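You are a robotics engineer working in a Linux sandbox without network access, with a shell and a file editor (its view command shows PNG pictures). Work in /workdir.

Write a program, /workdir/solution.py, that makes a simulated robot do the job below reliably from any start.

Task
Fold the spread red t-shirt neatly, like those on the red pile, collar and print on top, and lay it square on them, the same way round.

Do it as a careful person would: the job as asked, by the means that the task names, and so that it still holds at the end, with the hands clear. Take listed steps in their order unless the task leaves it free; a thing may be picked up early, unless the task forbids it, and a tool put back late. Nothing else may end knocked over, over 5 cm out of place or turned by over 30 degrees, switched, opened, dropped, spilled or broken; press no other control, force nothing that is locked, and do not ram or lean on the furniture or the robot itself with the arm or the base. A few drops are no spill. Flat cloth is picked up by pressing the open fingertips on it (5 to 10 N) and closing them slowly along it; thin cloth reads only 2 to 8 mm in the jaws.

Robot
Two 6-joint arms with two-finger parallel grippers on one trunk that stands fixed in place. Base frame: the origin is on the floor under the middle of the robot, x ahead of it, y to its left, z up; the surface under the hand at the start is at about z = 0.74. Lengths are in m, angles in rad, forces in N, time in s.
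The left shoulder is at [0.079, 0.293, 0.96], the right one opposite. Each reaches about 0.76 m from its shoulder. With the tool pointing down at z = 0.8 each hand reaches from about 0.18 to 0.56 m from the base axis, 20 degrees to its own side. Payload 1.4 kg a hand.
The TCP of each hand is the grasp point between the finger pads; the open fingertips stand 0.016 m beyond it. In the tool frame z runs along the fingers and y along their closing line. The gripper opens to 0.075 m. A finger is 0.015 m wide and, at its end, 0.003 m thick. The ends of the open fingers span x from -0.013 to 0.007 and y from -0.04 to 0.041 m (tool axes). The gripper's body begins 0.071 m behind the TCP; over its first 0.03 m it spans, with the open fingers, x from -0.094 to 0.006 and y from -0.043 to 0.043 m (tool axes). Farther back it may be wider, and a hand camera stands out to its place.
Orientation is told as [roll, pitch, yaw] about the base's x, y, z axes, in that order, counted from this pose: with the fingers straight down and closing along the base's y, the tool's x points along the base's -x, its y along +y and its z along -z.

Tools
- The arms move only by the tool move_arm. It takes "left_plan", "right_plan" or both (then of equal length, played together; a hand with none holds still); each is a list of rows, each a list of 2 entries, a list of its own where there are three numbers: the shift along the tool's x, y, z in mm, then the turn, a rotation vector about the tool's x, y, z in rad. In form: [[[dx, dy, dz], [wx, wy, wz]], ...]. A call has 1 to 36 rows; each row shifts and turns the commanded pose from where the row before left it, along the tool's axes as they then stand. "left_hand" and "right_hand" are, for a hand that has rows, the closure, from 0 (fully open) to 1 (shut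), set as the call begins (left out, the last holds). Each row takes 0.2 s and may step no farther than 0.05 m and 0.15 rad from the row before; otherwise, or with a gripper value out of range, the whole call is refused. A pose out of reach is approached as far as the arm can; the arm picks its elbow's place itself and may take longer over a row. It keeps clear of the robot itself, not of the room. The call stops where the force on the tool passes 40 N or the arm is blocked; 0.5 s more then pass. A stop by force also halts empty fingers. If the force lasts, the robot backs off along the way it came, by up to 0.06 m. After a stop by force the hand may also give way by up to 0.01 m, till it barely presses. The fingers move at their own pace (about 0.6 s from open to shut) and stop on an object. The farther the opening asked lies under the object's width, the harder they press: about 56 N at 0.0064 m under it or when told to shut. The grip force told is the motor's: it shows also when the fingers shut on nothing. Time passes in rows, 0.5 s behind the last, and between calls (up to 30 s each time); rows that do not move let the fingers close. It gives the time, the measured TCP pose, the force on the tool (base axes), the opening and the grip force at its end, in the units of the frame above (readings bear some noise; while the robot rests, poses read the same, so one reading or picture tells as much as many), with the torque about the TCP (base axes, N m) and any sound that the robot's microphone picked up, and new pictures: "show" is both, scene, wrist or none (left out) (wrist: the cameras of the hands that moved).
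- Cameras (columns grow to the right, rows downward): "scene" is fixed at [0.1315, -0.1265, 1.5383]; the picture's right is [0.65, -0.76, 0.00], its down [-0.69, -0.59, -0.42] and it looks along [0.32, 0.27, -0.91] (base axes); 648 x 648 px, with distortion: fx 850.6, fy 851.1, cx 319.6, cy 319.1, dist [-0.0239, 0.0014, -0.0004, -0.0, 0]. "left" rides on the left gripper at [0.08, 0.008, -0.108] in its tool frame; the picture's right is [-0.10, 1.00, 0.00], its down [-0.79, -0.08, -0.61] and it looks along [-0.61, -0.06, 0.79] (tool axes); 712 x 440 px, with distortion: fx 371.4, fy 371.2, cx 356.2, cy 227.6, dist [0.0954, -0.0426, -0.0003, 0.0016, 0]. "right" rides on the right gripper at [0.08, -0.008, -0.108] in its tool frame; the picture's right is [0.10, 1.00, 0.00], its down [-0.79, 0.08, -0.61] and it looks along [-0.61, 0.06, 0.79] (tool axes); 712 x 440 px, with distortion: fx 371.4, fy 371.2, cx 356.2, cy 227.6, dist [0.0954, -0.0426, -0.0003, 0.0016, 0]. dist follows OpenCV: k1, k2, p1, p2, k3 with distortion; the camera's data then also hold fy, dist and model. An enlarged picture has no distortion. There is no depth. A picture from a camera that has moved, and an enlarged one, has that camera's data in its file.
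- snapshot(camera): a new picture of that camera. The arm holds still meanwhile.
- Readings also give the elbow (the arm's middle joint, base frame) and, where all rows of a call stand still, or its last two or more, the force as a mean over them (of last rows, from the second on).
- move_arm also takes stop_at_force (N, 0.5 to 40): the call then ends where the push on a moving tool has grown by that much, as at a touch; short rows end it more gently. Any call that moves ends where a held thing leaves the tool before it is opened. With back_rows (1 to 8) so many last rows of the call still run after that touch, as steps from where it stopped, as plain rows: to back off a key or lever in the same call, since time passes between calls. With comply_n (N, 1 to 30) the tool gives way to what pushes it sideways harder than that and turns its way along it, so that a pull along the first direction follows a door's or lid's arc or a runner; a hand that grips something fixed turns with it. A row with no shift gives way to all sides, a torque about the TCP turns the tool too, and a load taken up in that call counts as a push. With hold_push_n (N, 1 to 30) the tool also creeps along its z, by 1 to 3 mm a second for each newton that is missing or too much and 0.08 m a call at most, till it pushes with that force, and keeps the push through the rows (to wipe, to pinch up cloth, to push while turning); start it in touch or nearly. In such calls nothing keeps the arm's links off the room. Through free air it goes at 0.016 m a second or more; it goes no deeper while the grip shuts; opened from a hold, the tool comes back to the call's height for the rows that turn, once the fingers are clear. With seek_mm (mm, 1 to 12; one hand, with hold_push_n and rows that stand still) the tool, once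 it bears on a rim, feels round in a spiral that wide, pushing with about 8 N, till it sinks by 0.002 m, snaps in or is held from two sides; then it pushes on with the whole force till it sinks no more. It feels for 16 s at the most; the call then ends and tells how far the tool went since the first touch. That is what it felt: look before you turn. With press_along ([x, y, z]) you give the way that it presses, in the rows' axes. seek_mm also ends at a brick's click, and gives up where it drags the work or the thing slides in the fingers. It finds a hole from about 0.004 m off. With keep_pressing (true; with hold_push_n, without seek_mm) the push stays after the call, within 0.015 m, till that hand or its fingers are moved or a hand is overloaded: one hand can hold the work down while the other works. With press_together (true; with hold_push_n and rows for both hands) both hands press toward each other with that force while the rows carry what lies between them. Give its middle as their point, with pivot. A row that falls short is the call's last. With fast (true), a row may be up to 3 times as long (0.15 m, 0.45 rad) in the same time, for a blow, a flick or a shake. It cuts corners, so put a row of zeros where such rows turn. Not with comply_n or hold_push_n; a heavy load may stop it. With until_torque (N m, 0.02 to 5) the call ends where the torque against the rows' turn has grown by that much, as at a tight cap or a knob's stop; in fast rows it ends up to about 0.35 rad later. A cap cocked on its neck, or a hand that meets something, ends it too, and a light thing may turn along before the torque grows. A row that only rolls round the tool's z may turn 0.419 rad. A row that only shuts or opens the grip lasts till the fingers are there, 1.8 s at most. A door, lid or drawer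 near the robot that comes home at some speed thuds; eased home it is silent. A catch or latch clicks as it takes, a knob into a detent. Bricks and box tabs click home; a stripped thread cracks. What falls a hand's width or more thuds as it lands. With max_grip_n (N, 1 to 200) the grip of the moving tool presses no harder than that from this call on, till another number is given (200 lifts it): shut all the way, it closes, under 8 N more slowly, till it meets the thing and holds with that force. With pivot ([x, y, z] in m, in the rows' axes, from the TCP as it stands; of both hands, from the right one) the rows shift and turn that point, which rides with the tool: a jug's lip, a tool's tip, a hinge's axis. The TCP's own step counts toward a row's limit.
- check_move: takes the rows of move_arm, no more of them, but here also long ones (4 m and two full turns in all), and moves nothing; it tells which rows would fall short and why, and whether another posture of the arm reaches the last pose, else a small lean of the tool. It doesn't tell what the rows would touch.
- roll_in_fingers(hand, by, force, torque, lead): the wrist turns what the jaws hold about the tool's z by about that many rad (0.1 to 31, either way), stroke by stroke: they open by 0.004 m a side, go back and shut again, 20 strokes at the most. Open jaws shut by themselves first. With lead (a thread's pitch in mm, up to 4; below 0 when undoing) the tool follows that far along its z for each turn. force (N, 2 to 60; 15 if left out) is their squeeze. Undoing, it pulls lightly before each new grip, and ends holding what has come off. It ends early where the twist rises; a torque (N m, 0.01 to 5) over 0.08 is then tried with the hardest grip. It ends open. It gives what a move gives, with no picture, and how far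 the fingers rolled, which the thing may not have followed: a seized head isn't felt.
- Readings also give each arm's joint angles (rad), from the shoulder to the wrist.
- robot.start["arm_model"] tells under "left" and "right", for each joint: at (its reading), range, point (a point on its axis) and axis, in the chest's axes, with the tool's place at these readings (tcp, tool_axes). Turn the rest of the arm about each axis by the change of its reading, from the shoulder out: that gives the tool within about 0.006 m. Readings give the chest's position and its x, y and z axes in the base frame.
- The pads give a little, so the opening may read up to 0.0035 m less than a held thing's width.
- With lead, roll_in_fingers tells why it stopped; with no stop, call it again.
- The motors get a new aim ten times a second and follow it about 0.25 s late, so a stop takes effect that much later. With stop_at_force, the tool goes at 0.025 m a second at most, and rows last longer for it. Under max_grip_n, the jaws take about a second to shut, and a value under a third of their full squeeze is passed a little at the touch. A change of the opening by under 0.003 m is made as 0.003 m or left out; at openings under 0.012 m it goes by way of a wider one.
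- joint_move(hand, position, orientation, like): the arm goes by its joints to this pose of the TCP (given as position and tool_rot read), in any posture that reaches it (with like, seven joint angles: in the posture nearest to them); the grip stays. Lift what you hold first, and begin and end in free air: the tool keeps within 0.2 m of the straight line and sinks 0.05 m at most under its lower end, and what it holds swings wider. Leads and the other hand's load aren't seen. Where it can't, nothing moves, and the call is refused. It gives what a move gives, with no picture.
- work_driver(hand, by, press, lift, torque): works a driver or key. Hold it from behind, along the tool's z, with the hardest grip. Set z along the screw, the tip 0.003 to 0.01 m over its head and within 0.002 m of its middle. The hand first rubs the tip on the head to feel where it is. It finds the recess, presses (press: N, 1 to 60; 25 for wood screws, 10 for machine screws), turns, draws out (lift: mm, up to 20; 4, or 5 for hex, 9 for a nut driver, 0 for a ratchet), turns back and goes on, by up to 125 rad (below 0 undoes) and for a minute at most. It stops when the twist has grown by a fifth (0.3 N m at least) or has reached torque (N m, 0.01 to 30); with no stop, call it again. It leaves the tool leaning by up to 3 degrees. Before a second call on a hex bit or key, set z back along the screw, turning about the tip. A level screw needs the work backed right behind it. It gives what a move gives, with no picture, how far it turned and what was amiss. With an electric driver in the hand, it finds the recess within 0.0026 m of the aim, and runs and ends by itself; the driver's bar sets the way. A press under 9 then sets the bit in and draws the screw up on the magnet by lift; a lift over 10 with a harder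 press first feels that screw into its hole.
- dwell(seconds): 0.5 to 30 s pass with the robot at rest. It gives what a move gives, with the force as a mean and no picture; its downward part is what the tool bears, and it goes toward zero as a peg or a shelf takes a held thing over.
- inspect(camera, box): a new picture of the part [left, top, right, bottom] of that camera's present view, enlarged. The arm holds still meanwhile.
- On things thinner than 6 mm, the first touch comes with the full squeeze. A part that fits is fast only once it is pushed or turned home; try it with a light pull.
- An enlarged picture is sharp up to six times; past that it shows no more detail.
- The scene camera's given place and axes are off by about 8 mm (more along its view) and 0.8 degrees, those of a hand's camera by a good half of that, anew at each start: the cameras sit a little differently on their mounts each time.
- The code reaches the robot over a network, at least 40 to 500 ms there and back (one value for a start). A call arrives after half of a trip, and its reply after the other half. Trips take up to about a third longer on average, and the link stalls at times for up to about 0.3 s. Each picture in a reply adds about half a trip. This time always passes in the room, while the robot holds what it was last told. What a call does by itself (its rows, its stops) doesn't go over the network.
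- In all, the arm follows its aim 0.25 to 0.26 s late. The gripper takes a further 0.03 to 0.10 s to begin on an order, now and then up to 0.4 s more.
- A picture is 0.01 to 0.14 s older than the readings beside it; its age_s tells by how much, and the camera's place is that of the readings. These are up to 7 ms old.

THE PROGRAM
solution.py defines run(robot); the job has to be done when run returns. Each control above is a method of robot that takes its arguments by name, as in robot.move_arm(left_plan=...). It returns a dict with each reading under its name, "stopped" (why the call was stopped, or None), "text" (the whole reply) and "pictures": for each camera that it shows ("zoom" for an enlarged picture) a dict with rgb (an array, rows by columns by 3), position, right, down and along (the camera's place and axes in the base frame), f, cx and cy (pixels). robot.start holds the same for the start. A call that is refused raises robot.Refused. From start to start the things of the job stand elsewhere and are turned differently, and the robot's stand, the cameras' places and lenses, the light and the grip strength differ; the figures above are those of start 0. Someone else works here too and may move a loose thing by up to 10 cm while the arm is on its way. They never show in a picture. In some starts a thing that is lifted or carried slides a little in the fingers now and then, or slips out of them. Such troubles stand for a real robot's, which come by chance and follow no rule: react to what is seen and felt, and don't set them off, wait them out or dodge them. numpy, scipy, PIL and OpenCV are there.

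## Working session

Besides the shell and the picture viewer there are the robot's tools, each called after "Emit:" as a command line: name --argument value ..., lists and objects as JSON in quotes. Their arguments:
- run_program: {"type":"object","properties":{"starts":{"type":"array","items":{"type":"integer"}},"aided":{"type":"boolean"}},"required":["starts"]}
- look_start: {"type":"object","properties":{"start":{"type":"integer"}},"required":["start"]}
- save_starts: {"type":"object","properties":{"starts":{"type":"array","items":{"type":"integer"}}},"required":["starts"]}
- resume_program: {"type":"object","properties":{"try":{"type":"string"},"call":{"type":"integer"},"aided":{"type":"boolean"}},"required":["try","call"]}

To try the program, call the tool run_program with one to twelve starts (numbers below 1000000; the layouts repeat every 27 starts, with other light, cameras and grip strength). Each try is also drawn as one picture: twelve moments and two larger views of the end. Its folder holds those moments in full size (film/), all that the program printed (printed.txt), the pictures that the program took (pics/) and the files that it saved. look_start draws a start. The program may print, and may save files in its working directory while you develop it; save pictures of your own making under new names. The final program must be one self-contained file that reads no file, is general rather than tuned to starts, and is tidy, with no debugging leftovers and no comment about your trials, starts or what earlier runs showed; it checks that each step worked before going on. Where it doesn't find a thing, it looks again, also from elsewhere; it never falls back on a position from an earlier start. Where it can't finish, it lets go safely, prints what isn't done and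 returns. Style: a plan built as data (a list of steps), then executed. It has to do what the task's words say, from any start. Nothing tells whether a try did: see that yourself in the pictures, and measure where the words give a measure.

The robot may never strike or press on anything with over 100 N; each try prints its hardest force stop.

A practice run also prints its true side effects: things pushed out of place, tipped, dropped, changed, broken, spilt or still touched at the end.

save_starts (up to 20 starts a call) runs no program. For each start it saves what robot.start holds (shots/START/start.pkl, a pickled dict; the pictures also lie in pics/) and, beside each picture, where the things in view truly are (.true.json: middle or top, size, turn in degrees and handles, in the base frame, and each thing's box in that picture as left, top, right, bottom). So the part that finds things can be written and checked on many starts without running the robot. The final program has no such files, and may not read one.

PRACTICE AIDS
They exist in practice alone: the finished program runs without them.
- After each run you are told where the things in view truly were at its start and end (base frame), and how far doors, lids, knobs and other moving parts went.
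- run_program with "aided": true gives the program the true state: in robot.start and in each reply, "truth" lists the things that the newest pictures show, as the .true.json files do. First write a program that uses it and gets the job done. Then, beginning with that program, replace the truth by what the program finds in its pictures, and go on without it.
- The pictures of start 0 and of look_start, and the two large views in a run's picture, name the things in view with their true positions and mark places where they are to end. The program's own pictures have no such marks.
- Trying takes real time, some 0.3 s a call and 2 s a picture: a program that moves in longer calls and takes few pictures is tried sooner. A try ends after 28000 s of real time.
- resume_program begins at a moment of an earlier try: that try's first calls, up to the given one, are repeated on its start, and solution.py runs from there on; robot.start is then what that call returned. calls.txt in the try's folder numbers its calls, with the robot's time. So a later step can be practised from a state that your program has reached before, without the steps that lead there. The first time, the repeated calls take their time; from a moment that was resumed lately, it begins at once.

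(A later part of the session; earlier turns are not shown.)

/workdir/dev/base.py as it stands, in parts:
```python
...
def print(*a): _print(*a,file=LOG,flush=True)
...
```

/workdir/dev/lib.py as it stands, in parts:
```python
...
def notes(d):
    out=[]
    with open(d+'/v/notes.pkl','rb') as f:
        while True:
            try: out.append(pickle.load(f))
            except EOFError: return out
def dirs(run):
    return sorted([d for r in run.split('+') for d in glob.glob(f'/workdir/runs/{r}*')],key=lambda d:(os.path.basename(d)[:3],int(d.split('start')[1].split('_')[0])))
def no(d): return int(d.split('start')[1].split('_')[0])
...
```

```bash
cd /workdir; cat src/b_vision.py
```

```text
# ---------------------------------------------------------------- shapes

CELL = 0.005
GRID = np.stack(np.meshgrid(np.arange(-0.1, 1.1, CELL), np.arange(-1.0, 0.8, CELL), indexing="ij"), -1)

# Half of the spread shirt's outline, as (along, across) from the middle of the hem.
HALF_OUTLINE = np.array([(0, .182), (.29, .182), (.275, .219), (.375, .278), (.452, .148),
                         (.485, .066), (.498, .057), (.487, .03), (.484, 0)])
SHOULDER = 0.47                             # from the hem to where a side fold meets the shoulder
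OPEN = 1.0                                  # stands for a fold line that is not there yet


def outline_distances():
    """A map of the signed distance to the spread shirt's outline, in steps of 1 mm."""
    corners = np.vstack([HALF_OUTLINE, HALF_OUTLINE[-2::-1] * [1, -1]]) + [0.2, 0.45]
    inside = cv2.fillPoly(np.zeros((900, 900), np.uint8), [np.int32(corners[:, ::-1] * 1000)], 1)
    depth = [cv2.distanceTransform(m, cv2.DIST_L2, cv2.DIST_MASK_PRECISE) for m in (1 - inside, inside)]
    return cv2.GaussianBlur(depth[0] - depth[1], (0, 0), 1.0) / 1000


OUTLINE = outline_distances()


class Shape:
    """Something flat that lies on the table: place, heading and sizes in one vector, and its heights."""

    def __init__(self, values, heights):
        self.values = np.array(values, float)
        self.heights = heights

    @property
    def heading(self):
        return self.values[2]

    @property
    def sizes(self):
        return self.values[3:]

    def at(self, along, across=0.0):
        return self.values[:2] + spin(self.heading) @ [along, across]

    def own(self, points):
        return (points - self.values[:2]) @ spin(self.heading)

    def changed(self, values):
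        return type(self)(values, self.heights)

    def moved(self, middle, heading):
        """The same shape with its middle and heading as given."""
        return self.changed([*(middle - self.MIDDLE * unit(heading)), heading, *self.sizes])

    def toward(self, other, share):
        """The same shape, this share of the way to the other's place and heading."""
        return self.moved(self.middle + share * (other.middle - self.middle),
                          self.heading + share * (other.heading - self.heading))

    @property
    def middle(self):
        return self.at(self.MIDDLE)

    def distances(self):
        """How far outside of the shape each cell of the grid lies."""
        return self.distance(GRID.reshape(-1, 2)).reshape(GRID.shape[:2])


class Shirt(Shape):
    """The shirt at full length. Sizes: its left and its right fold line, each at hem and shoulder."""

    MIDDLE = 0.255
    SOLID = 0.245                           # how far ahead of the middle all layers reach

    def edge(self, side, along):
        """How far from the centre line that side is folded."""
        hem, shoulder = self.sizes[:2] if side > 0 else self.sizes[2:]
        return hem + (shoulder - hem) * along / SHOULDER

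    def corner(self, side):
        """The end of the hem on that side."""
        return np.array([0, side * self.edge(side, 0)])

    def distance(self, points):
        along, across = self.own(points).T
        spread = map_coordinates(OUTLINE, [along * 1000 + 200, across * 1000 + 450], order=1, mode="nearest")
        return np.max([spread, across - self.edge(1, along), -across - self.edge(-1, along)], axis=0)

    def spread(self):
        return np.where(self.sizes < OPEN / 2, 0.01, 0.0)


class Packet(Shape):
    """A folded shirt or a pile of them, headed toward the collar. Sizes: length, width and flare."""

    MIDDLE = 0.0
    SOLID = 0.065
    ROUNDING = 0.01

    def edge(self, along):
        """Half the width there."""
        return (self.sizes[1] + self.sizes[2] * along) / 2

    def corner(self, side):
        """The end of the crease on that side."""
        return np.array([-self.sizes[0] / 2, side * self.edge(-self.sizes[0] / 2)])

    def distance(self, points):
        along, across = self.own(points).T
        off = np.c_[np.abs(along) - self.sizes[0] / 2, np.abs(across) - self.edge(along)] + self.ROUNDING
        return np.linalg.norm(np.maximum(off, 0), axis=1) + np.minimum(off.max(axis=1), 0) - self.ROUNDING

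    def spread(self):
        return np.array([0.015, 0.015, 0.05])


# ---------------------------------------------------------------- seeing

def fit(misfit, guess, spread, weight, scales=(0.02, 0.008, 0.004, 0.003)):
    """Robust least squares: the values, each within about its spread of the guess, of least misfit."""
    free = np.diag(spread)[spread > 0]
    x = np.zeros(len(free))
    for scale in scales:
        for _ in range(3):
            r = misfit(guess + x @ free)
            J = np.array([misfit(guess + x @ free + 0.01 * step) - r for step in free]).T / 0.01
            w = weight * scale ** 2 / (scale ** 2 + r ** 2) ** 2
            x -= np.linalg.solve(J.T @ (w[:, None] * J) + np.eye(len(x)), J.T @ (w * r) + x)
    return guess + x @ free


class View:
    """One picture: where it shows red cloth and bare table, and the sight lines along their border."""

    def __init__(self, eyes, name, picture, q):
        self.eyes, self.name, self.q = eyes, name, q
        place, axes = np.array(picture["position"]), np.array([picture[k] for k in ("right", "down", "along")]).T
        if name in HANDS:
            tcp, R = eyes.planner.commanded(q, name)
            place, axes = R.T @ (place - tcp) - TIP, R.T @ axes
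        self.mount = place, axes            # as told; of a hand's camera from the fingertips, in tool axes
        self.lens = np.array([[picture["f"], 0, picture["cx"]],
                              [0, picture.get("fy", picture["f"]), picture["cy"]], [0, 0, 1]])
        self.distortion = np.array(picture.get("dist", np.zeros(5)), float)
        colour = cv2.GaussianBlur(np.float32(picture["rgb"]), (0, 0), 1.0)
        red, green = colour[..., 0], colour[..., 1]
        cloth = cv2.morphologyEx(np.uint8((red - green) / (red + 8) > 0.36), cv2.MORPH_OPEN, np.ones((3, 3)))
        borders = [c for c in cv2.findContours(cloth, cv2.RETR_EXTERNAL, cv2.CHAIN_APPROX_NONE)[0] if len(c) > 60]
        filled = cv2.drawContours(np.zeros_like(cloth), borders, -1, 1, cv2.FILLED)
        free = self._clear_of_arms(cloth.shape)
        bright = green > 0.5 * np.percentile(green[cloth == 0], 80)
        table = np.uint8(bright & (filled == 0) & free)
        self.kind = np.float32(filled & free) - table
        self.printed = np.float32(bright & (filled > cloth) & free)
        beside_table = cv2.dilate(cv2.erode(table, np.ones((3, 3))), np.ones((9, 9))) & free
        beside_table[:2] = beside_table[-2:] = beside_table[:, :2] = beside_table[:, -2:] = 0
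        pixels = np.vstack([c[:, 0] for c in borders] + [np.zeros((1, 2), int)])
        pixels = pixels[beside_table[pixels[:, 1], pixels[:, 0]] > 0][::5]
        self.lines = np.ones((len(pixels), 3))
        if len(pixels):
            self.lines[:, :2] = cv2.undistortPoints(np.float64(pixels[:, None]), self.lens, self.distortion)[:, 0]

    def _clear_of_arms(self, size):
        free = np.ones(size, np.uint8)
        for hand, arm in self.eyes.planner.arms.items():
            if hand != self.name:
                balls = arm.place(Planner.joints(self.q, hand)[None])[2][0]
                pixels, depths = self.project(balls)
                for pixel, depth, radius in zip(pixels, depths, RADII):
                    if depth > 0.05 and np.abs(pixel).max() < 2000:
                        cv2.circle(free, np.int32(pixel).tolist(), int(self.lens[0, 0] * (radius + 0.025) / depth), 0, -1)
        return free > 0

    def camera(self, errors=None):
        """The camera's true place and axes, given the errors of its mount and of its arm."""
        errors = self.eyes.errors[self.name] if errors is None else errors
        place, axes = self.mount
        if self.name == "scene":
            return place + errors[:3], turn(errors[3:6]) @ axes
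        tip, R = self.eyes.planner.pose(self.q, self.name, errors[6:])
        return tip + R @ (place + errors[:3]), R @ turn(errors[3:6]) @ axes

    def project(self, points):
        place, axes = self.camera()
        x, y, depth = np.moveaxis((points - place) @ axes, -1, 0)
        x, y = x / np.maximum(depth, 1e-3), y / np.maximum(depth, 1e-3)
        r2 = np.minimum(x * x + y * y, 1.6)
        gain = 1 + self.distortion[0] * r2 + self.distortion[1] * r2 ** 2
        return np.stack([x * gain, y * gain], -1) * self.lens.diagonal()[:2] + self.lens[:2, 2], depth

    def from_above(self, image, z, grid=GRID):
        """What the image holds for each cell of the grid, taken to lie at that height."""
        pixels = np.float32(np.clip(self.project(np.dstack([grid, np.full(grid.shape[:2], z)]))[0], -9999, 9999))
        return cv2.remap(image, pixels[..., 0], pixels[..., 1], cv2.INTER_NEAREST)

    def corner(self, shape, side):
        """The shape's corner on that side, moved to where this picture shows its two edges."""
        corner, steps = shape.corner(side), np.arange(-0.035, 0.025, 0.001)
        across, along = np.array([0, side]), np.array([-1, 0])
        for out, beside in ((across, along), (along, across)):
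            grid = np.array([[shape.at(*(corner + step * out - back * beside)) for step in steps]
                             for back in np.arange(0.008, 0.036, 0.004)])
            red = self.from_above(self.kind, TABLE_Z + 0.004, grid) > 0
            end = np.median(np.where(red, steps, steps[0]).max(axis=1))
            if steps[0] < end < steps[-1]:
                corner = corner + end * out
        return corner

    def border(self, heights, errors=None):
        """Where the border's sight lines cross each of these heights."""
        place, axes = self.camera(errors)
        lines = self.lines @ axes.T
        slope = lines[:, :2] / np.minimum(lines[:, 2:], -0.05)
        return np.array([place[:2] + slope * (z - place[2]) for z in heights])


def clearance(shape, border):
    """By how much each sight line passes the shape; below zero where it cuts into it."""
    return shape.distance(border.reshape(-1, 2)).reshape(border.shape[:2]).min(axis=0)


class Eyes:
    """Calibrates the three cameras and both arms, and finds shapes in their pictures."""

    # Place and turn of a camera on its mount; for a hand also the errors of its arm's joints and place.
    SCENE_SPREAD = np.array([0.009] * 3 + [0.012] * 3)
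    HAND_SPREAD = np.array([0.004] * 3 + [0.006] * 3 + [0.006, 0.006, 0.01, 0.05, 0.03, 0.045, 0.002, 0.003, 0.0015])

    def __init__(self, body):
        self.body, self.planner = body, body.planner
        self.errors = {"scene": np.zeros(6), "left": np.zeros(15), "right": np.zeros(15)}

    def views(self):
        """The pictures that came with the latest reading."""
        pictures = self.body.reading.get("pictures") or {}
        return [View(self, name, picture, self.body.posture()) for name, picture in pictures.items()]

    def search(self, views, expected, reach, swing, others=()):
        """The shape at the place and heading, this near to the expected, that covers the red best.
        None where too little of it would be red."""
        seen = np.sign(sum(v.from_above(v.kind, np.mean(expected.heights)) * (2 if v.name == "scene" else 1)
                           for v in views))
        for other in others:
            seen[other.distances() < 0.025] = 0
        half = 70
        patch = (np.stack(np.indices((2 * half + 1,) * 2), -1).reshape(-1, 2) - half) * CELL
        middles = GRID[half:-half, half:-half]
        best = (-np.inf, None)
        for heading in expected.heading + np.arange(-swing, swing + 0.01, 0.08):
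            distance = expected.moved(np.zeros(2), heading).distance(patch).reshape(2 * half + 1, -1)
            score = cv2.matchTemplate(seen, np.float32(np.where(distance < 0, 1, -1.0 * (distance < 0.02))), cv2.TM_CCORR)
            away = np.linalg.norm(middles - expected.middle, axis=-1)
            score = np.where(away < reach, score - 50 * away, -np.inf)
            cell = np.unravel_index(score.argmax(), score.shape)
            best = max(best, (score[cell], expected.moved(middles[cell], heading)), key=lambda pair: pair[0])
        return best[1] if seen[best[1].distances() < 0].mean() > 0.4 else None

    def astray(self, views, shape, others=(), beyond=0.03):
        """The area of cloth that the scene camera shows this far or farther outside the shapes."""
        outside = np.min([s.distances() for s in (shape, *others)], axis=0) > beyond
        return CELL ** 2 * sum((v.from_above(v.kind, shape.heights[-1])[outside] > 0).sum()
                               for v in views if v.name == "scene")

    def bare(self, views, shape):
        """The area well within the shape where the views show the bare table instead."""
        inside = shape.distances() < -0.015
        votes = sum(v.from_above(v.kind, shape.heights[0])[inside] * (2 if v.name == "scene" else 1) for v in views)
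        return CELL ** 2 * np.sum(votes < -1)

    def printed(self, views, shape):
        """The largest area of print that any of the views shows on the shape."""
        inside = shape.distances() < -0.01
        return CELL ** 2 * max(v.from_above(v.printed, shape.heights[-1])[inside].sum() for v in views)

    def border(self, views, shape, others=(), within=0.05, focus=None):
        """The border lines that may belong to the shape, and how much each one counts."""
        borders, weights = [], []
        for view in views:
            border = view.border(shape.heights)
            near = np.abs(clearance(shape, border))
            mine = near < within
            for other in others:
                mine &= near < np.abs(clearance(other, view.border(other.heights)))
            if focus is not None:
                mine &= np.linalg.norm(border[0] - focus[0], axis=1) < focus[1]
            place = view.camera()[0]
            slant = np.linalg.norm(border[0] - place[:2], axis=1) / (place[2] - TABLE_Z)
            borders.append(border[:, mine])
            weights.append(((0.3 if view.name == "scene" else 0.1) / (1 + slant ** 4))[mine])
        return np.concatenate(borders, axis=1), np.concatenate(weights)

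    def refine(self, views, shape, others=(), spread=None, **options):
        """The shape fitted to the borders in the pictures, and the share of them that it meets."""
        border, weights = self.border(views, shape, others, **options)
        if len(weights) < 20:
            return shape, 0.0
        spread = np.r_[0.03, 0.03, 0.1, shape.spread()] if spread is None else spread
        shape = shape.changed(fit(lambda v: clearance(shape.changed(v), border), shape.values, spread, weights))
        return shape, weights @ (np.abs(clearance(shape, border)) < 0.008) / weights.sum()

    def calibrate(self, views, shirt, others):
        """Finds the errors of cameras and joints with which all views of the spread shirt agree.
        Tells where the shirt lies, and the share of the borders that it meets."""
        parts = {"scene": slice(3, 9), "left": slice(9, 24), "right": slice(24, 39)}
        spread = np.r_[0.05, 0.05, 0.1, self.SCENE_SPREAD, self.HAND_SPREAD, self.HAND_SPREAD]
        mine, weights = [], []
        for view in views:
            border = view.border(shirt.heights)
            near = np.abs(clearance(shirt, border))
            keep = (near < 0.08) & (np.linalg.norm(border[0] - view.camera()[0][:2], axis=1) < 0.65)
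            for other in others:
                keep &= near < np.abs(clearance(other, view.border(other.heights)))
            mine.append(keep)
            weights.append(np.full(keep.sum(), 0.3 if view.name == "scene" else 0.1))
        borders = {}

        def misfits(values):
            moved = shirt.changed([*values[:3], *shirt.sizes])
            for i, view in enumerate(views):
                errors = values[parts[view.name]]
                key = (i, errors.tobytes())
                if key not in borders:
                    borders[key] = view.border(shirt.heights, errors)[:, mine[i]]
                yield clearance(moved, borders[key])

        values = fit(lambda v: np.concatenate(list(misfits(v))), np.r_[shirt.values[:3], np.zeros(36)],
                     spread, np.concatenate(weights), scales=(0.04, 0.02, 0.008, 0.004))
        self.errors = {name: values[part] for name, part in parts.items()}
        for hand, arm in self.planner.arms.items():
            arm.errors = self.errors[hand][6:]
        met = np.abs(np.concatenate(list(misfits(values)))) < 0.008
        return shirt.changed([*values[:3], *shirt.sizes]), np.average(met, weights=np.concatenate(weights))
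```

```bash
cd /workdir; sed -n 280,400p src/c_job.py; cat dev/wrap.py; ls runs | tail -3; ls runs/039* | head -30
```

```text
                              self.shirt, gaps={h: g.opening for h, g in grips.items()})
        near = dict.fromkeys(grips, self.shirt)
        for view in views:
            hand = view.name
            if hand in grips and isinstance(self.shirt, Shirt):
                shape, share = self.track([view], 0.01, focus=(self.body.tip(hand)[:2], 0.16))
                near[hand] = shape if share > 0.5 else self.shirt
            if hand in layered:
                layered[hand].set_beside(view.corner(near[hand], layered[hand].side))
        NOTE(self, "hover", {h: self.shirt.own(s.at(*grips[h].point)) - grips[h].point for h, s in near.items()}, {h: g.point - near[h].corner(g.side) for h, g in layered.items()})
        return near

    def pinch(self, grips):
        """Presses the open fingertips on the cloth and shuts them. Tells where the inner ones stood."""
        body, layered = self.body, {h: g for h, g in grips.items() if isinstance(g, LayeredGrip)}
        near = self.hover(grips, layered)
        goals = {h: g.goal(near[h], 0.014) for h, g in grips.items()}
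        body.move(goals)
        body.settle(goals, within=0.005)
        self.press(grips, PINCH_PUSH)
        ways = {h: g.way_out(self.shirt) for h, g in grips.items()}
        inner = {h: body.tip(h)[:2] - ways[h] * g.opening / 2 for h, g in grips.items()}
        if layered:
            self.level(layered)
        before, poses = {h: body.tip(h)[:2] for h in grips}, {}
        for hand, grip in grips.items():
            (p, R), shift = body.aim[hand], np.r_[ways[hand], 0] * grip.follow * (NEARLY_SHUT - grip.opening) / 2
            poses[hand] = [(p + shift * share, R) for share in (0.5, 1, 1, 1)]
        body.play(poses, "both", gaps=dict.fromkeys(grips, 0), hold_push_n=PINCH_PUSH, press_along=self.downward(grips))
        for hand, grip in layered.items():
            # A hand that was drawn outward bore on its outer finger alone; another try makes up for that.
            grip.bias += -0.0012 if (body.tip(hand)[:2] - before[hand]) @ ways[hand] > 0.001 else 0.0012
        self.shirt = self.track(self.eyes.views(), 0.05)[0]
        held = {h: np.array([self.shirt.own(inner[h])[0], near[h].own(inner[h])[1]]) for h in grips}
        NOTE(self, "pinched", {h: self.shirt.own(body.tip(h)[:2]) for h in grips}, held)
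        return held

    def hold(self, grips):
        """Pinches till both hands have cloth. Tells which points of the shape they hold."""
        held = {}
        for last in (False, False, True):
            held.update(self.pinch(grips))
            missed = {h: g for h, g in grips.items() if self.body.gap(h) < (EMPTY if last else g.least)}
            if not missed:
                return held
            together = any(isinstance(g, LayeredGrip) for g in grips.values())
            grips = grips if together else missed
            self.release({h: g.way_out(self.shirt) * 0.012 for h, g in grips.items()})
            if together:
                self.find_shirt()
            for grip in missed.values():
                grip.widen()
        raise Setback("the cloth could not be pinched")

    def holding(self):
        return all(self.body.gap(h) > EMPTY for h in HANDS)

    def carry(self, waypoints, **options):
        """Takes the cloth through the waypoints, and on after a stop. Tells whether both hands kept it."""
        body = self.body
        body.move(waypoints, **options)
        if body.reading["stopped"]:
            nearest = np.argmin([np.linalg.norm(goals["left"].tip - body.tip("left")) for goals in waypoints])
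            body.move(waypoints[nearest:], **options)
        return self.holding()

    def try_lift(self, waypoints, **options):
        """The first bit of a carry. Where the cloth slips there, it is laid back for another try."""
        back = {h: self.body.here(h, rise=0.008) for h in HANDS}
        if not self.carry(waypoints, **options):
            self.body.move(waypoints[-2::-1] + [back], **options)
            raise Setback("the cloth slipped out of the fingers")

    def release(self, shifts, gap=0.03):
        """Opens these hands, brushes each pinched bit of cloth over by its shift, and rises."""
        body = self.body
        body.move([{h: body.here(h, shift * share, 0.004 * share) for h, shift in shifts.items()}
                   for share in (0.1, 0.3, 0.6, 1.0)], gaps=dict.fromkeys(shifts, gap))
        body.move([{h: body.here(h, shift * 0.3, rise, firm=firm) for h, shift in shifts.items()}
                   for rise, firm in ((0.025, 0.5), (0.09, 0.1))])

    def let_go(self):
        """Sets down whatever the hands may hold, and lifts them off it."""
        body = self.body
        gripping = [h for h in HANDS if body.shut[h]]
        if gripping:
            body.move({h: body.here(h, rise=min(0.83 - body.tip(h)[2], 0), firm=0.3) for h in gripping})
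            self.release(dict.fromkeys(gripping, np.zeros(2)))
        body.move({h: body.here(h, rise=max(0.9 - body.tip(h)[2], 0), firm=0.1) for h in HANDS})

    def abreast(self, grips, held, taut, aside=0.0):
        """A maker of goals for both hands, which keep the edge that they hold taut and centred on a shape."""
        tilts = {h: attitude(self.body.pose(h)[1])[2] for h in HANDS}
        width = abs(grips["left"].corner[1] - grips["right"].corner[1]) + taut
        across = {h: aside + s * (width / 2 - abs(grips[h].corner[1]) + abs(held[h][1])) for h, s in SIGN.items()}

        def goals(shape, along, z, lean, ahead=0.0, higher=0.0):
            return {h: Goal(shape.at(along + s * ahead, across[h]), z + s * higher,
                            wrap(shape.heading - s * np.pi / 2), s * lean, tilts[h], care=(2, 1, 2))
                    for h, s in SIGN.items()}

        return goals


# ---------------------------------------------------------------- the steps

# Poses from which the left hand, and mirrored the right, view the spread shirt: along, across, z, yaw, tilt.
SURVEY = [(0.20, 0.21, 0.90, -1.9, 0.3), (0.08, 0.17, 0.90, -0.9, 0.0), (0.07, 0.15, 0.85, 0.0, -0.1),
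          (0.20, 0.14, 0.90, 1.0, 0.0), (0.30, 0.16, 0.84, -0.4, 0.1)]
# Where the hands look from, one pair of places after the other, till shirt and pile are found.
LOOKOUTS = [((0.33, 0.44), (0.3, -0.46)), ((0.33, 0.2), (0.33, -0.25)), ((0.42, 0.25), (0.36, -0.6))]
PILE_TOP = TABLE_Z + 0.041
PILE_NEAR = -0.13                           # the y at which both hands reach the pile
FOLDED = 0.245                              # the length of a folded shirt

# How a hand folds its part of a side in: the point of the edge that it takes and that edge's slant, the line
# that it mirrors the point on, how far it pulls toward the hem, its arc's height, its wipe at the end, and
# how far the arc bows toward the hem.
Flap = namedtuple("Flap", "point slant line pull arc wipe bow")
CUFF = Flap((0.3595, 0.269), -0.53, 0.118, 0.012, 0.121, 0.03, 0.014)
SEAM = Flap((0.022, 0.182), 0.0, 0.101, 0.009, 0.05, WIPE, 0.0)


# ======================= dev only
import os,re,pickle,sys
np.set_printoptions(precision=3,suppress=True,linewidth=220)
LOG=open('log.txt','w') if os.path.exists('.link') else sys.stdout
def log(*a): print(*a,file=LOG,flush=True)
def startno():
    m=re.findall(r'start(\d+)',os.getcwd()); return int(m[-1]) if m else -1
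class Proxy:
    def __init__(s,robot): s.r=robot; s.start=robot.start; s.Refused=robot.Refused; s.n=0; s.truth={}; s.job=None; s.np=0
    def move_arm(s,**kw):
        o=s.r.move_arm(**kw); s.n+=1
        for t in o.get('truth') or []: s.truth[t['name']+str(round(t['centre'][2],2) if 'folded' in t['name'] else '')]=t
        hands=[h for h in HANDS if h+'_plan' in kw]; PL=s.job.body.planner
        q=np.concatenate([np.array(o[h+'_joint angles'])[Arm.JOINTS] for h in HANDS])
        log(f"#{s.n} [{o['time']:.1f}] n={len(kw[hands[0]+'_plan'])}",' '.join(f"{k}={round(v,2) if isinstance(v,float) else v}" for k,v in kw.items() if v!='none' and 'plan' not in k),
            ' | '.join(f"{h[0]} {PL.pose(q,h)[0]} a{attitude(PL.pose(q,h)[1]).round(2)} F{np.round(o[h+'_force']).astype(int).tolist()} g{o[h+'_finger_gap']} {o[h+'_gripper_force']}" for h in hands))
        for l in o['text'].split('\n'):
            if l.strip() and not any(l.startswith(k) for k in('time','left_','right_','chest','left joints','right joints','stops so far')): log('      >',l)
        if os.path.exists('.link'):
            os.makedirs('v',exist_ok=True); pickle.dump((kw,{k:v for k,v in o.items() if k not in('pictures','text')},s.job.body.way.copy(),getattr(s.job.body,'planned',None)),open('v/calls.pkl','ab')); s.job.body.planned=None
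        if o.get('pictures'):
            s.np+=1
            if os.path.exists('.link'):
                os.makedirs('v',exist_ok=True)
                for k,p in o['pictures'].items(): cv2.imwrite(f'v/{s.n:03d}_{k}.png',np.asarray(p['rgb'])[:,:,::-1])
                pickle.dump(dict({k:v for k,v in o.items() if k!='pictures'},pictures={k:{a:b for a,b in p.items() if a!='rgb'} for k,p in o['pictures'].items()}),open(f'v/{s.n:03d}.pkl','wb'))
        return o
def NOTE(job,what,*a):
    px=job.body.robot
    if os.path.exists('.link'):
        os.makedirs('v',exist_ok=True)
        pickle.dump(dict(what=what,n=px.n,errors=job.eyes.errors,shapes=[None if s is None else (type(s).__name__,s.values,s.heights) for s in (job.shirt,job.pile)],truth=px.truth),open('v/notes.pkl','ab'))
    if what.startswith('==='): log(what); return
    if not (job.shirt or job.pile): log('  *',what,*a); return
    log('  *',what,*[round(x,4) if isinstance(x,float) else x for x in a],'shirt',(job.shirt or job.pile).values,*(['pile',job.pile.values] if what in('survey','pile') else []))
    t=px.truth.get('small red t-shirt')
    sh=job.shirt or job.pile
    if t and what not in('hover','spots','level','sides','found','approached','raised','checked'):
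        log('    truth in own frame: own',np.round([sh.own(np.array(c[:2])) for c in t['own_corners']],3).tolist(),'neck',sh.own(np.array(t['neck'][:2])),'top',t['top_z'],*(['corners',np.round([sh.own(np.array(c[:2])) for c in t['corners']],3).tolist()] if isinstance(sh,Packet) else []))
    if what in('survey','pile','end'): log('    truth pile',[(t['centre'],t['yaw']) for k,t in px.truth.items() if 'folded' in k])
    if what=='end' and t: log('    truth end',t)
_route=Planner.route
def _r(self,*a):
    out=_route(self,*a)
    if BODY[0]: BODY[0].planned=out[-1]
    return out
Planner.route=_r; BODY=[None]
_run=run; _init=Job.__init__
def _new(self,robot): _init(self,robot); robot.job=self; BODY[0]=self.body
Job.__init__=_new
def run(robot):
    no=startno(); T=VARIANTS[no%len(VARIANTS)] if not isinstance(VARIANTS,dict) else VARIANTS.get(no,{}); log('variant',T); globals().update(T)
    if 'plan' in T: PLAN[:]=T['plan'](PLAN)
    _run(Proxy(robot))
039_start1215
039_start1216
039_start1217
runs/039_start1206:
calls.txt
film
film.png
log.txt
pics
printed.txt
solution.py
v

runs/039_start1207:
calls.txt
film
film.png
log.txt
pics
printed.txt
solution.py
v

runs/039_start1208:
calls.txt
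film
film.png
log.txt
pics
printed.txt
solution.py
v
```

```bash
cd /workdir/dev; cat dr.py; cat dstat.py; python3 dr.py 039 2>&1 | tail -40
```

```text
import sys,re
from lib import *
def I(x): return np.round(np.array(x)*1000).astype(int).tolist()
R=[]
for d in dirs(sys.argv[1]):
    g=code(d+'/solution.py'); cur=''; got={}
    for nt in notes(d):
        if nt['what'].startswith('==='): cur=nt['what']
        elif 'lay the' in cur: got[nt['what']]=nt
    if 'draped' not in got: continue
    calls=[]
    with open(d+'/v/calls.pkl','rb') as f:
        while True:
            try: calls.append(pickle.load(f))
            except EOFError: break
    e=eyes(g,d,got['draped']); out=[]; row=[]
    for w in ('hover','pinched','raised','nearly','laid'):
        nt=got[w]; e.body.reading=calls[(got['draped'] if w=='laid' else nt)['n']-1][1]; l,r=e.body.tip('left'),e.body.tip('right')
        t=nt['truth'].get('small red t-shirt'); m=(l+r)/2; c=np.array(t['own_corners'])
        if w in('hover','pinched','raised'):
            u=(l-r)[:2]/np.linalg.norm((l-r)[:2])
        else: u=np.array([0,1.])
        nk=(np.array(t['neck'])-m)[:2]@u; hm=((c[0]+c[1])/2-m)[:2]@u
        out.append(f"{w[:4]} n{nk*1000:4.0f} h{hm*1000:4.0f} hd{(c[0]-c[1])[0]*1000:4.0f} dx{(l-r)[0]*1000:4.0f} dz{(l-r)[2]*1000:3.0f}"); row+=[nk*1000,hm*1000,(c[0]-c[1])[0]*1000,(l-r)[0]*1000,(l-r)[2]*1000]
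    gp=[e.body.gap(h)*1000 for h in ('left','right')]
    print(no(d),' | '.join(out),np.round(gp,1)); R.append(row+[gp[0]-gp[1]])
R=np.array(R); np.set_printoptions(precision=2,suppress=True,linewidth=200)
print('mean',R.mean(0)); print('sd',R.std(0)); print('corr laid neck',np.array([np.corrcoef(R[:,i],R[:,20])[0,1] for i in range(R.shape[1])])); print('corr laid hem',np.array([np.corrcoef(R[:,i],R[:,21])[0,1] for i in range(R.shape[1])]))
import sys,re
from lib import *
def I(x): return np.round(np.array(x)*1000).astype(int).tolist()
print('neck (x,y,z) relative to the middle of the hands | hands: dx(l-r), dy, dz | gaps')
for d in dirs(sys.argv[1]):
    g=code(d+'/solution.py'); cur=''; got={}
    for nt in notes(d):
        if nt['what'].startswith('==='): cur=nt['what']
        elif 'lay the' in cur: got[nt['what']]=nt
    if 'draped' not in got: continue
    calls=[]
    with open(d+'/v/calls.pkl','rb') as f:
        while True:
            try: calls.append(pickle.load(f))
            except EOFError: break
    e=eyes(g,d,got['draped']); out=[]
    for w in ('hover','pinched','hanging','beyond','draped'):
        if w not in got: continue
        nt=got[w]; e.body.reading=calls[nt['n']-1][1]; l,r=e.body.tip('left'),e.body.tip('right')
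        t=nt['truth'].get('small red t-shirt')
        if t: out.append(f"{w[:4]} {I(np.array(t['neck'])-(l+r)/2)} h{I(l-r)}")
    nt=got['laid']; t=nt['truth']['small red t-shirt']; p=[v for k,v in nt['truth'].items() if 'folded' in k][0]
    c=np.array(t['corners'])[:,:2]-p['centre'][:2]
    print(no(d),' '.join(out),'gap',I([e.body.gap(h)*10 for h in ('left','right')]),'\n      laid neck',I(np.array(t['neck'][:2])-p['centre'][:2]),'mid',I(np.array(t['centre'][:2])-p['centre'][:2]),'corners',I(c),'top',t['top_z'],'est',I(np.array(nt['shapes'][1][1][:2])-p['centre'][:2]))
1206 hove n  -9 h  -3 hd  -4 dx  -7 dz -3 | pinc n -17 h -10 hd  -1 dx  -6 dz -7 | rais n -19 h -13 hd  -1 dx  -5 dz  7 | near n -19 h   3 hd  12 dx   5 dz  1 | laid n -21 h  -3 hd   6 dx   2 dz -1 [4.3 5.3]
1207 hove n -13 h  -6 hd   0 dx  -6 dz  2 | pinc n -18 h -11 hd   0 dx  -5 dz -2 | rais n -16 h  -9 hd  -1 dx  -4 dz 14 | near n -32 h  -1 hd  15 dx  10 dz -3 | laid n -33 h  -3 hd  13 dx   6 dz  0 [6.1 8. ]
1208 hove n   9 h  -6 hd  -9 dx  -4 dz -5 | pinc n  25 h  11 hd -17 dx -21 dz -4 | rais n  26 h  12 hd -17 dx -22 dz 13 | near n  12 h  13 hd  25 dx   8 dz -3 | laid n   9 h   9 hd  28 dx   6 dz  1 [5.1 4.9]
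1209 hove n  -5 h  -9 hd  -9 dx  -5 dz -4 | pinc n -14 h -20 hd  -8 dx  -0 dz -3 | rais n -11 h -15 hd  -8 dx  -4 dz 12 | near n  -9 h   6 hd  12 dx  10 dz  0 | laid n -12 h   5 hd  16 dx   6 dz  1 [6.3 8.2]
1210 hove n   7 h  -5 hd  -7 dx  -3 dz -5 | pinc n  18 h   4 hd -14 dx -14 dz -6 | rais n  18 h   5 hd -15 dx -15 dz 11 | near n  22 h  27 hd  15 dx   6 dz -1 | laid n  23 h  23 hd   8 dx   2 dz  0 [5.2 5.2]
1211 hove n   5 h -14 hd  -5 dx  -3 dz -3 | pinc n   9 h  -8 hd  -8 dx -12 dz  0 | rais n  10 h  -7 hd  -9 dx -13 dz 16 | near n   4 h  14 hd  21 dx   8 dz -1 | laid n   9 h  12 hd  15 dx   6 dz  2 [7.7 5.8]
1212 hove n  -3 h -22 hd -46 dx  -0 dz  2 | pinc n   7 h -13 hd -50 dx -16 dz -6 | rais n   8 h -12 hd -49 dx -18 dz 12 | near n  12 h   8 hd  24 dx   9 dz -1 | laid n  17 h   8 hd   2 dx   6 dz  1 [5.3 6.9]
1213 hove n  -5 h -18 hd   2 dx   6 dz  0 | pinc n -12 h -24 hd   1 dx   4 dz -8 | rais n -11 h -22 hd   1 dx   3 dz  6 | near n  -1 h  14 hd  43 dx   7 dz -3 | laid n   2 h  11 hd  32 dx   2 dz  1 [6.8 7.2]
1214 hove n   3 h  -5 hd   6 dx -10 dz -0 | pinc n   9 h   3 hd   6 dx -13 dz -2 | rais n   9 h   2 hd   6 dx -12 dz 15 | near n -11 h  30 hd  35 dx  10 dz -0 | laid n -16 h  21 hd  23 dx   8 dz  2 [5.2 5.2]
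1215 hove n  -6 h   5 hd -10 dx  -7 dz -6 | pinc n -12 h   0 hd -11 dx -12 dz -2 | rais n -10 h   2 hd -11 dx -13 dz 15 | near n  -4 h  13 hd  10 dx   9 dz -2 | laid n  -9 h   2 hd   9 dx  10 dz  3 [7.7 6. ]
1216 hove n   9 h  -3 hd  -6 dx -10 dz -3 | pinc n  -4 h -15 hd  -4 dx  -1 dz -5 | rais n  -6 h -17 hd  -3 dx   1 dz 12 | near n -10 h   0 hd  19 dx   9 dz -3 | laid n  -8 h  -3 hd  11 dx   5 dz  1 [4.9 6.1]
1217 hove n  -5 h  -1 hd  -7 dx -16 dz  1 | pinc n  -1 h   4 hd  -6 dx -21 dz -0 | rais n   0 h   7 hd  -6 dx -23 dz 14 | near n  -9 h  14 hd  10 dx   7 dz -3 | laid n  -8 h  10 hd   4 dx   8 dz  2 [7.1 6.5]
mean [ -1.12  -7.05  -7.92  -5.42  -1.92  -0.89  -6.68  -9.33  -9.76  -3.76  -0.17  -5.67  -9.42 -10.49  12.11  -3.86  11.77  20.08   8.03  -1.53  -3.93   7.65  13.92   5.69   1.05  -0.3 ]
sd [ 7.04  7.07 12.39  5.2   2.67 13.62 10.37 13.78  7.89  2.51 13.63 10.37 13.54  8.08  2.92 14.26  9.23  9.89  1.5   1.29 15.73  8.37  9.06  2.49  1.03  1.23]
corr laid neck [ 0.6  -0.46 -0.48  0.47 -0.26  0.74  0.18 -0.62 -0.37 -0.24  0.74  0.22 -0.63 -0.43 -0.03  0.98  0.44  0.23 -0.27 -0.14  1.    0.6   0.01 -0.27  0.05  0.31]
corr laid hem [ 0.47 -0.23  0.08  0.18 -0.07  0.69  0.4  -0.06 -0.39  0.07  0.7   0.43 -0.08 -0.42  0.14  0.64  0.94  0.43 -0.08  0.1   0.6   1.    0.26 -0.11  0.14  0.37]
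```

```bash
cd /workdir/dev; cat lib.py; cat > sp2.py <<'EOF'
import sys,re
from lib import *
for run in sys.argv[1:]:
  for d in dirs(run):
    cur=''; got={}
    for nt in notes(d):
        if nt['what'].startswith('==='): cur=nt['what']
        elif 'lay the' in cur: got[nt['what']]=nt
    if 'draped' not in got: continue
    out=[]
    p=[v for k,v in got['laid']['truth'].items() if 'folded' in k][0]
    sp={}
    for w in ('pinched','hanging','beyond','nearly','laid'):
        if w not in got: continue
        t=got[w]['truth'].get('small red t-shirt'); c=np.array(t['own_corners'])
        sp[w]=(t['neck'][1]-(c[0][1]+c[1][1])/2)*1000
        out.append(f"{w[:4]} sp{sp[w]:4.0f} nz{t['neck'][2]:.3f} hz{c[0][2]:.3f},{c[1][2]:.3f}" if len(c[0])>2 else f"{w[:4]} sp{sp[w]:4.0f} nz{t['neck'][2]:.3f}")
    print(no(d),'pile',np.round(p['centre'][:2],3),' | '.join(out),'change %.0f'%(sp['laid']-sp['pinched']))
EOF
python3 sp2.py 039 038 037 035 2>&1 | tail -50
```

```text
import sys,glob,pickle,json,os,numpy as np,cv2
SRC={}
def code(path='/workdir/solution.py'):
    g={'__name__':'sol'}; exec(open(path).read(),g); return g
def notes(d):
    out=[]
    with open(d+'/v/notes.pkl','rb') as f:
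        while True:
            try: out.append(pickle.load(f))
            except EOFError: return out
def dirs(run):
    return sorted([d for r in run.split('+') for d in glob.glob(f'/workdir/runs/{r}*')],key=lambda d:(os.path.basename(d)[:3],int(d.split('start')[1].split('_')[0])))
def no(d): return int(d.split('start')[1].split('_')[0])
def reading(d,n):
    r=pickle.load(open(f'{d}/v/{n:03d}.pkl','rb'))
    for k,p in r['pictures'].items(): p['rgb']=cv2.imread(f'{d}/v/{n:03d}_{k}.png')[:,:,::-1]
    return r
class Fake:
    def __init__(s,d): s.start=pickle.load(open(f'/workdir/shots/{no(d)%27}/start.pkl','rb'))
def eyes(g,d,note=None):
    b=g['Body'](Fake(d)); e=g['Eyes'](b)
    if note:
        e.errors=note['errors']
        for h,a in b.planner.arms.items(): a.offset=a.errors=e.errors[h][6:]
    return e
def views(e,d,n):
    e.body.reading=reading(d,n); vs=e.views()
    for v in vs: v.rgb=e.body.reading['pictures'][v.name]['rgb']
    return vs
def shape(g,s): return g[s[0]](s[1],s[2])
def rect(v,origin,heading,box,z,res=0.0015):
    # picture with +along upward, +across leftward
    a=np.arange(box[1],box[0],-res); c=np.arange(box[3],box[2],-res)
    A,C=np.meshgrid(a,c,indexing='ij'); u=np.array([np.cos(heading),np.sin(heading)]); w=np.array([-u[1],u[0]])
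    P=origin+A[...,None]*u+C[...,None]*w
    px,dep=v.project(np.dstack([P,np.full(A.shape,z)])); px=np.float32(np.clip(px,-9999,9999)); px[dep<0.02]=-99
    im=cv2.remap(np.ascontiguousarray(v.rgb[:,:,::-1]),px[...,0],px[...,1],cv2.INTER_LINEAR)
    return im,P
def bright(im):
    red=(im[...,2].astype(float)-im[...,1])/(im[...,2]+8.)>0.36
    k=170/np.percentile(im[...,2][red],70) if red.sum()>100 else 1
    return np.clip(im*k,0,255).astype(np.uint8)
def tile(ims,cols,out='/workdir/dev/m.png'):
    h=max(i.shape[0] for i in ims); w=max(i.shape[1] for i in ims)
    ims=[cv2.copyMakeBorder(i,0,h-i.shape[0],0,w-i.shape[1]+2,0) for i in ims]
    while len(ims)%cols: ims.append(ims[0]*0)
    cv2.imwrite(out,np.vstack([np.hstack(ims[i:i+cols]) for i in range(0,len(ims),cols)]))
1206 pile [ 0.336 -0.131] pinc sp  -6 nz0.742 hz0.742,0.742 | near sp -22 nz0.773 hz0.762,0.768 | laid sp -18 nz0.789 hz0.789,0.782 change -13
1207 pile [ 0.337 -0.134] pinc sp  -7 nz0.742 hz0.742,0.742 | near sp -32 nz0.790 hz0.769,0.781 | laid sp -30 nz0.793 hz0.785,0.794 change -23
1208 pile [ 0.386 -0.137] pinc sp  19 nz0.742 hz0.742,0.742 | near sp  -2 nz0.780 hz0.768,0.784 | laid sp   1 nz0.790 hz0.784,0.790 change -18
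1209 pile [ 0.337 -0.132] pinc sp   6 nz0.742 hz0.742,0.742 | near sp -15 nz0.786 hz0.771,0.791 | laid sp -17 nz0.791 hz0.785,0.792 change -22
1210 pile [ 0.334 -0.129] pinc sp  16 nz0.742 hz0.742,0.745 | near sp  -5 nz0.767 hz0.779,0.783 | laid sp   0 nz0.784 hz0.786,0.787 change -16
1211 pile [ 0.333 -0.131] pinc sp  21 nz0.742 hz0.742,0.742 | near sp  -9 nz0.784 hz0.776,0.782 | laid sp  -3 nz0.795 hz0.787,0.783 change -24
1212 pile [ 0.384 -0.132] pinc sp  19 nz0.742 hz0.746,0.759 | near sp   4 nz0.778 hz0.783,0.783 | laid sp   8 nz0.784 hz0.789,0.785 change -11
1213 pile [ 0.334 -0.131] pinc sp  11 nz0.742 hz0.742,0.742 | near sp -15 nz0.776 hz0.771,0.783 | laid sp  -9 nz0.791 hz0.790,0.783 change -20
1214 pile [ 0.335 -0.126] pinc sp   8 nz0.742 hz0.742,0.742 | near sp -42 nz0.772 hz0.766,0.783 | laid sp -37 nz0.790 hz0.787,0.783 change -45
1215 pile [ 0.336 -0.141] pinc sp  -9 nz0.742 hz0.742,0.741 | near sp -17 nz0.779 hz0.772,0.778 | laid sp -11 nz0.787 hz0.784,0.786 change -2
1216 pile [ 0.336 -0.131] pinc sp  11 nz0.742 hz0.742,0.742 | near sp -11 nz0.777 hz0.769,0.783 | laid sp  -5 nz0.784 hz0.786,0.790 change -16
1217 pile [ 0.335 -0.134] pinc sp  -2 nz0.742 hz0.742,0.742 | near sp -24 nz0.787 hz0.787,0.782 | laid sp -18 nz0.791 hz0.792,0.791 change -16
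1194 pile [ 0.335 -0.131] pinc sp  -1 nz0.742 hz0.742,0.742 | near sp -25 nz0.778 hz0.769,0.783 | laid sp -13 nz0.790 hz0.789,0.783 change -13
1195 pile [ 0.334 -0.132] pinc sp   4 nz0.742 hz0.742,0.742 | near sp   7 nz0.791 hz0.777,0.785 | laid sp   6 nz0.794 hz0.790,0.796 change 2
1196 pile [ 0.386 -0.139] pinc sp  -1 nz0.742 hz0.742,0.742 | near sp -15 nz0.782 hz0.779,0.783 | laid sp -14 nz0.787 hz0.789,0.791 change -13
1197 pile [ 0.383 -0.129] pinc sp   6 nz0.742 hz0.742,0.742 | near sp  -6 nz0.794 hz0.777,0.783 | laid sp   2 nz0.800 hz0.792,0.783 change -4
1198 pile [ 0.337 -0.132] pinc sp   3 nz0.742 hz0.742,0.742 | near sp -39 nz0.770 hz0.773,0.783 | laid sp -36 nz0.784 hz0.791,0.784 change -39
1199 pile [ 0.339 -0.134] pinc sp   7 nz0.742 hz0.742,0.745 | near sp  -1 nz0.772 hz0.773,0.783 | laid sp   9 nz0.785 hz0.786,0.788 change 2
1200 pile [ 0.337 -0.134] pinc sp   0 nz0.742 hz0.742,0.742 | near sp -41 nz0.782 hz0.779,0.783 | laid sp -28 nz0.789 hz0.791,0.786 change -28
1201 pile [ 0.337 -0.134] pinc sp  -9 nz0.742 hz0.742,0.742 | near sp -15 nz0.786 hz0.765,0.779 | laid sp -14 nz0.792 hz0.788,0.795 change -4
1202 pile [ 0.333 -0.129] pinc sp   1 nz0.742 hz0.742,0.745 | near sp  -4 nz0.778 hz0.777,0.781 | laid sp  -5 nz0.783 hz0.786,0.790 change -5
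1203 pile [ 0.337 -0.128] pinc sp  -2 nz0.742 hz0.742,0.742 | near sp -21 nz0.784 hz0.775,0.770 | laid sp -16 nz0.796 hz0.786,0.792 change -14
1204 pile [ 0.337 -0.132] pinc sp  -0 nz0.742 hz0.742,0.744 | near sp  -5 nz0.776 hz0.777,0.783 | laid sp  -3 nz0.784 hz0.790,0.786 change -3
1205 pile [ 0.335 -0.134] pinc sp   3 nz0.742 hz0.742,0.742 | near sp  -4 nz0.786 hz0.779,0.783 | laid sp   6 nz0.794 hz0.792,0.784 change 4
1182 pile [ 0.339 -0.13 ] pinc sp  -4 nz0.742 hz0.742,0.742 | near sp -36 nz0.780 hz0.767,0.777 | laid sp -28 nz0.788 hz0.790,0.791 change -24
1183 pile [ 0.338 -0.132] pinc sp   8 nz0.742 hz0.742,0.742 | near sp -19 nz0.785 hz0.772,0.787 | laid sp -19 nz0.788 hz0.782,0.794 change -27
1184 pile [ 0.335 -0.133] pinc sp   8 nz0.742 hz0.742,0.746 | near sp  37 nz0.790 hz0.780,0.793 | laid sp  37 nz0.791 hz0.791,0.794 change 29
1185 pile [ 0.387 -0.132] pinc sp  16 nz0.742 hz0.742,0.742 | near sp   2 nz0.782 hz0.766,0.783 | laid sp   9 nz0.793 hz0.787,0.783 change -7
1186 pile [ 0.335 -0.129] pinc sp  12 nz0.742 hz0.742,0.742 | near sp -23 nz0.776 hz0.774,0.783 | laid sp -16 nz0.784 hz0.786,0.789 change -28
1187 pile [ 0.335 -0.127] pinc sp  22 nz0.742 hz0.746,0.742 | near sp -46 nz0.747 hz0.749,0.785 | laid sp -48 nz0.770 hz0.777,0.789 change -70
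1188 pile [ 0.34  -0.136] pinc sp  -5 nz0.742 hz0.745,0.742 | near sp   2 nz0.769 hz0.775,0.783 | laid sp   5 nz0.783 hz0.786,0.786 change 10
1189 pile [ 0.334 -0.131] pinc sp -15 nz0.742 hz0.742,0.742 | near sp -34 nz0.782 hz0.757,0.776 | laid sp -30 nz0.790 hz0.785,0.788 change -15
1190 pile [ 0.337 -0.135] pinc sp  -1 nz0.742 hz0.742,0.742 | near sp -20 nz0.774 hz0.761,0.778 | laid sp -10 nz0.786 hz0.783,0.789 change -9
1191 pile [ 0.386 -0.137] pinc sp  -3 nz0.742 hz0.742,0.742 | near sp -18 nz0.785 hz0.779,0.782 | laid sp -15 nz0.791 hz0.787,0.792 change -13
1192 pile [ 0.335 -0.13 ] pinc sp   0 nz0.742 hz0.743,0.743 | near sp  -7 nz0.774 hz0.780,0.773 | laid sp  -8 nz0.783 hz0.789,0.788 change -8
1193 pile [ 0.332 -0.131] pinc sp  -2 nz0.742 hz0.742,0.742 | near sp -19 nz0.782 hz0.771,0.782 | laid sp -12 nz0.786 hz0.787,0.789 change -10
```

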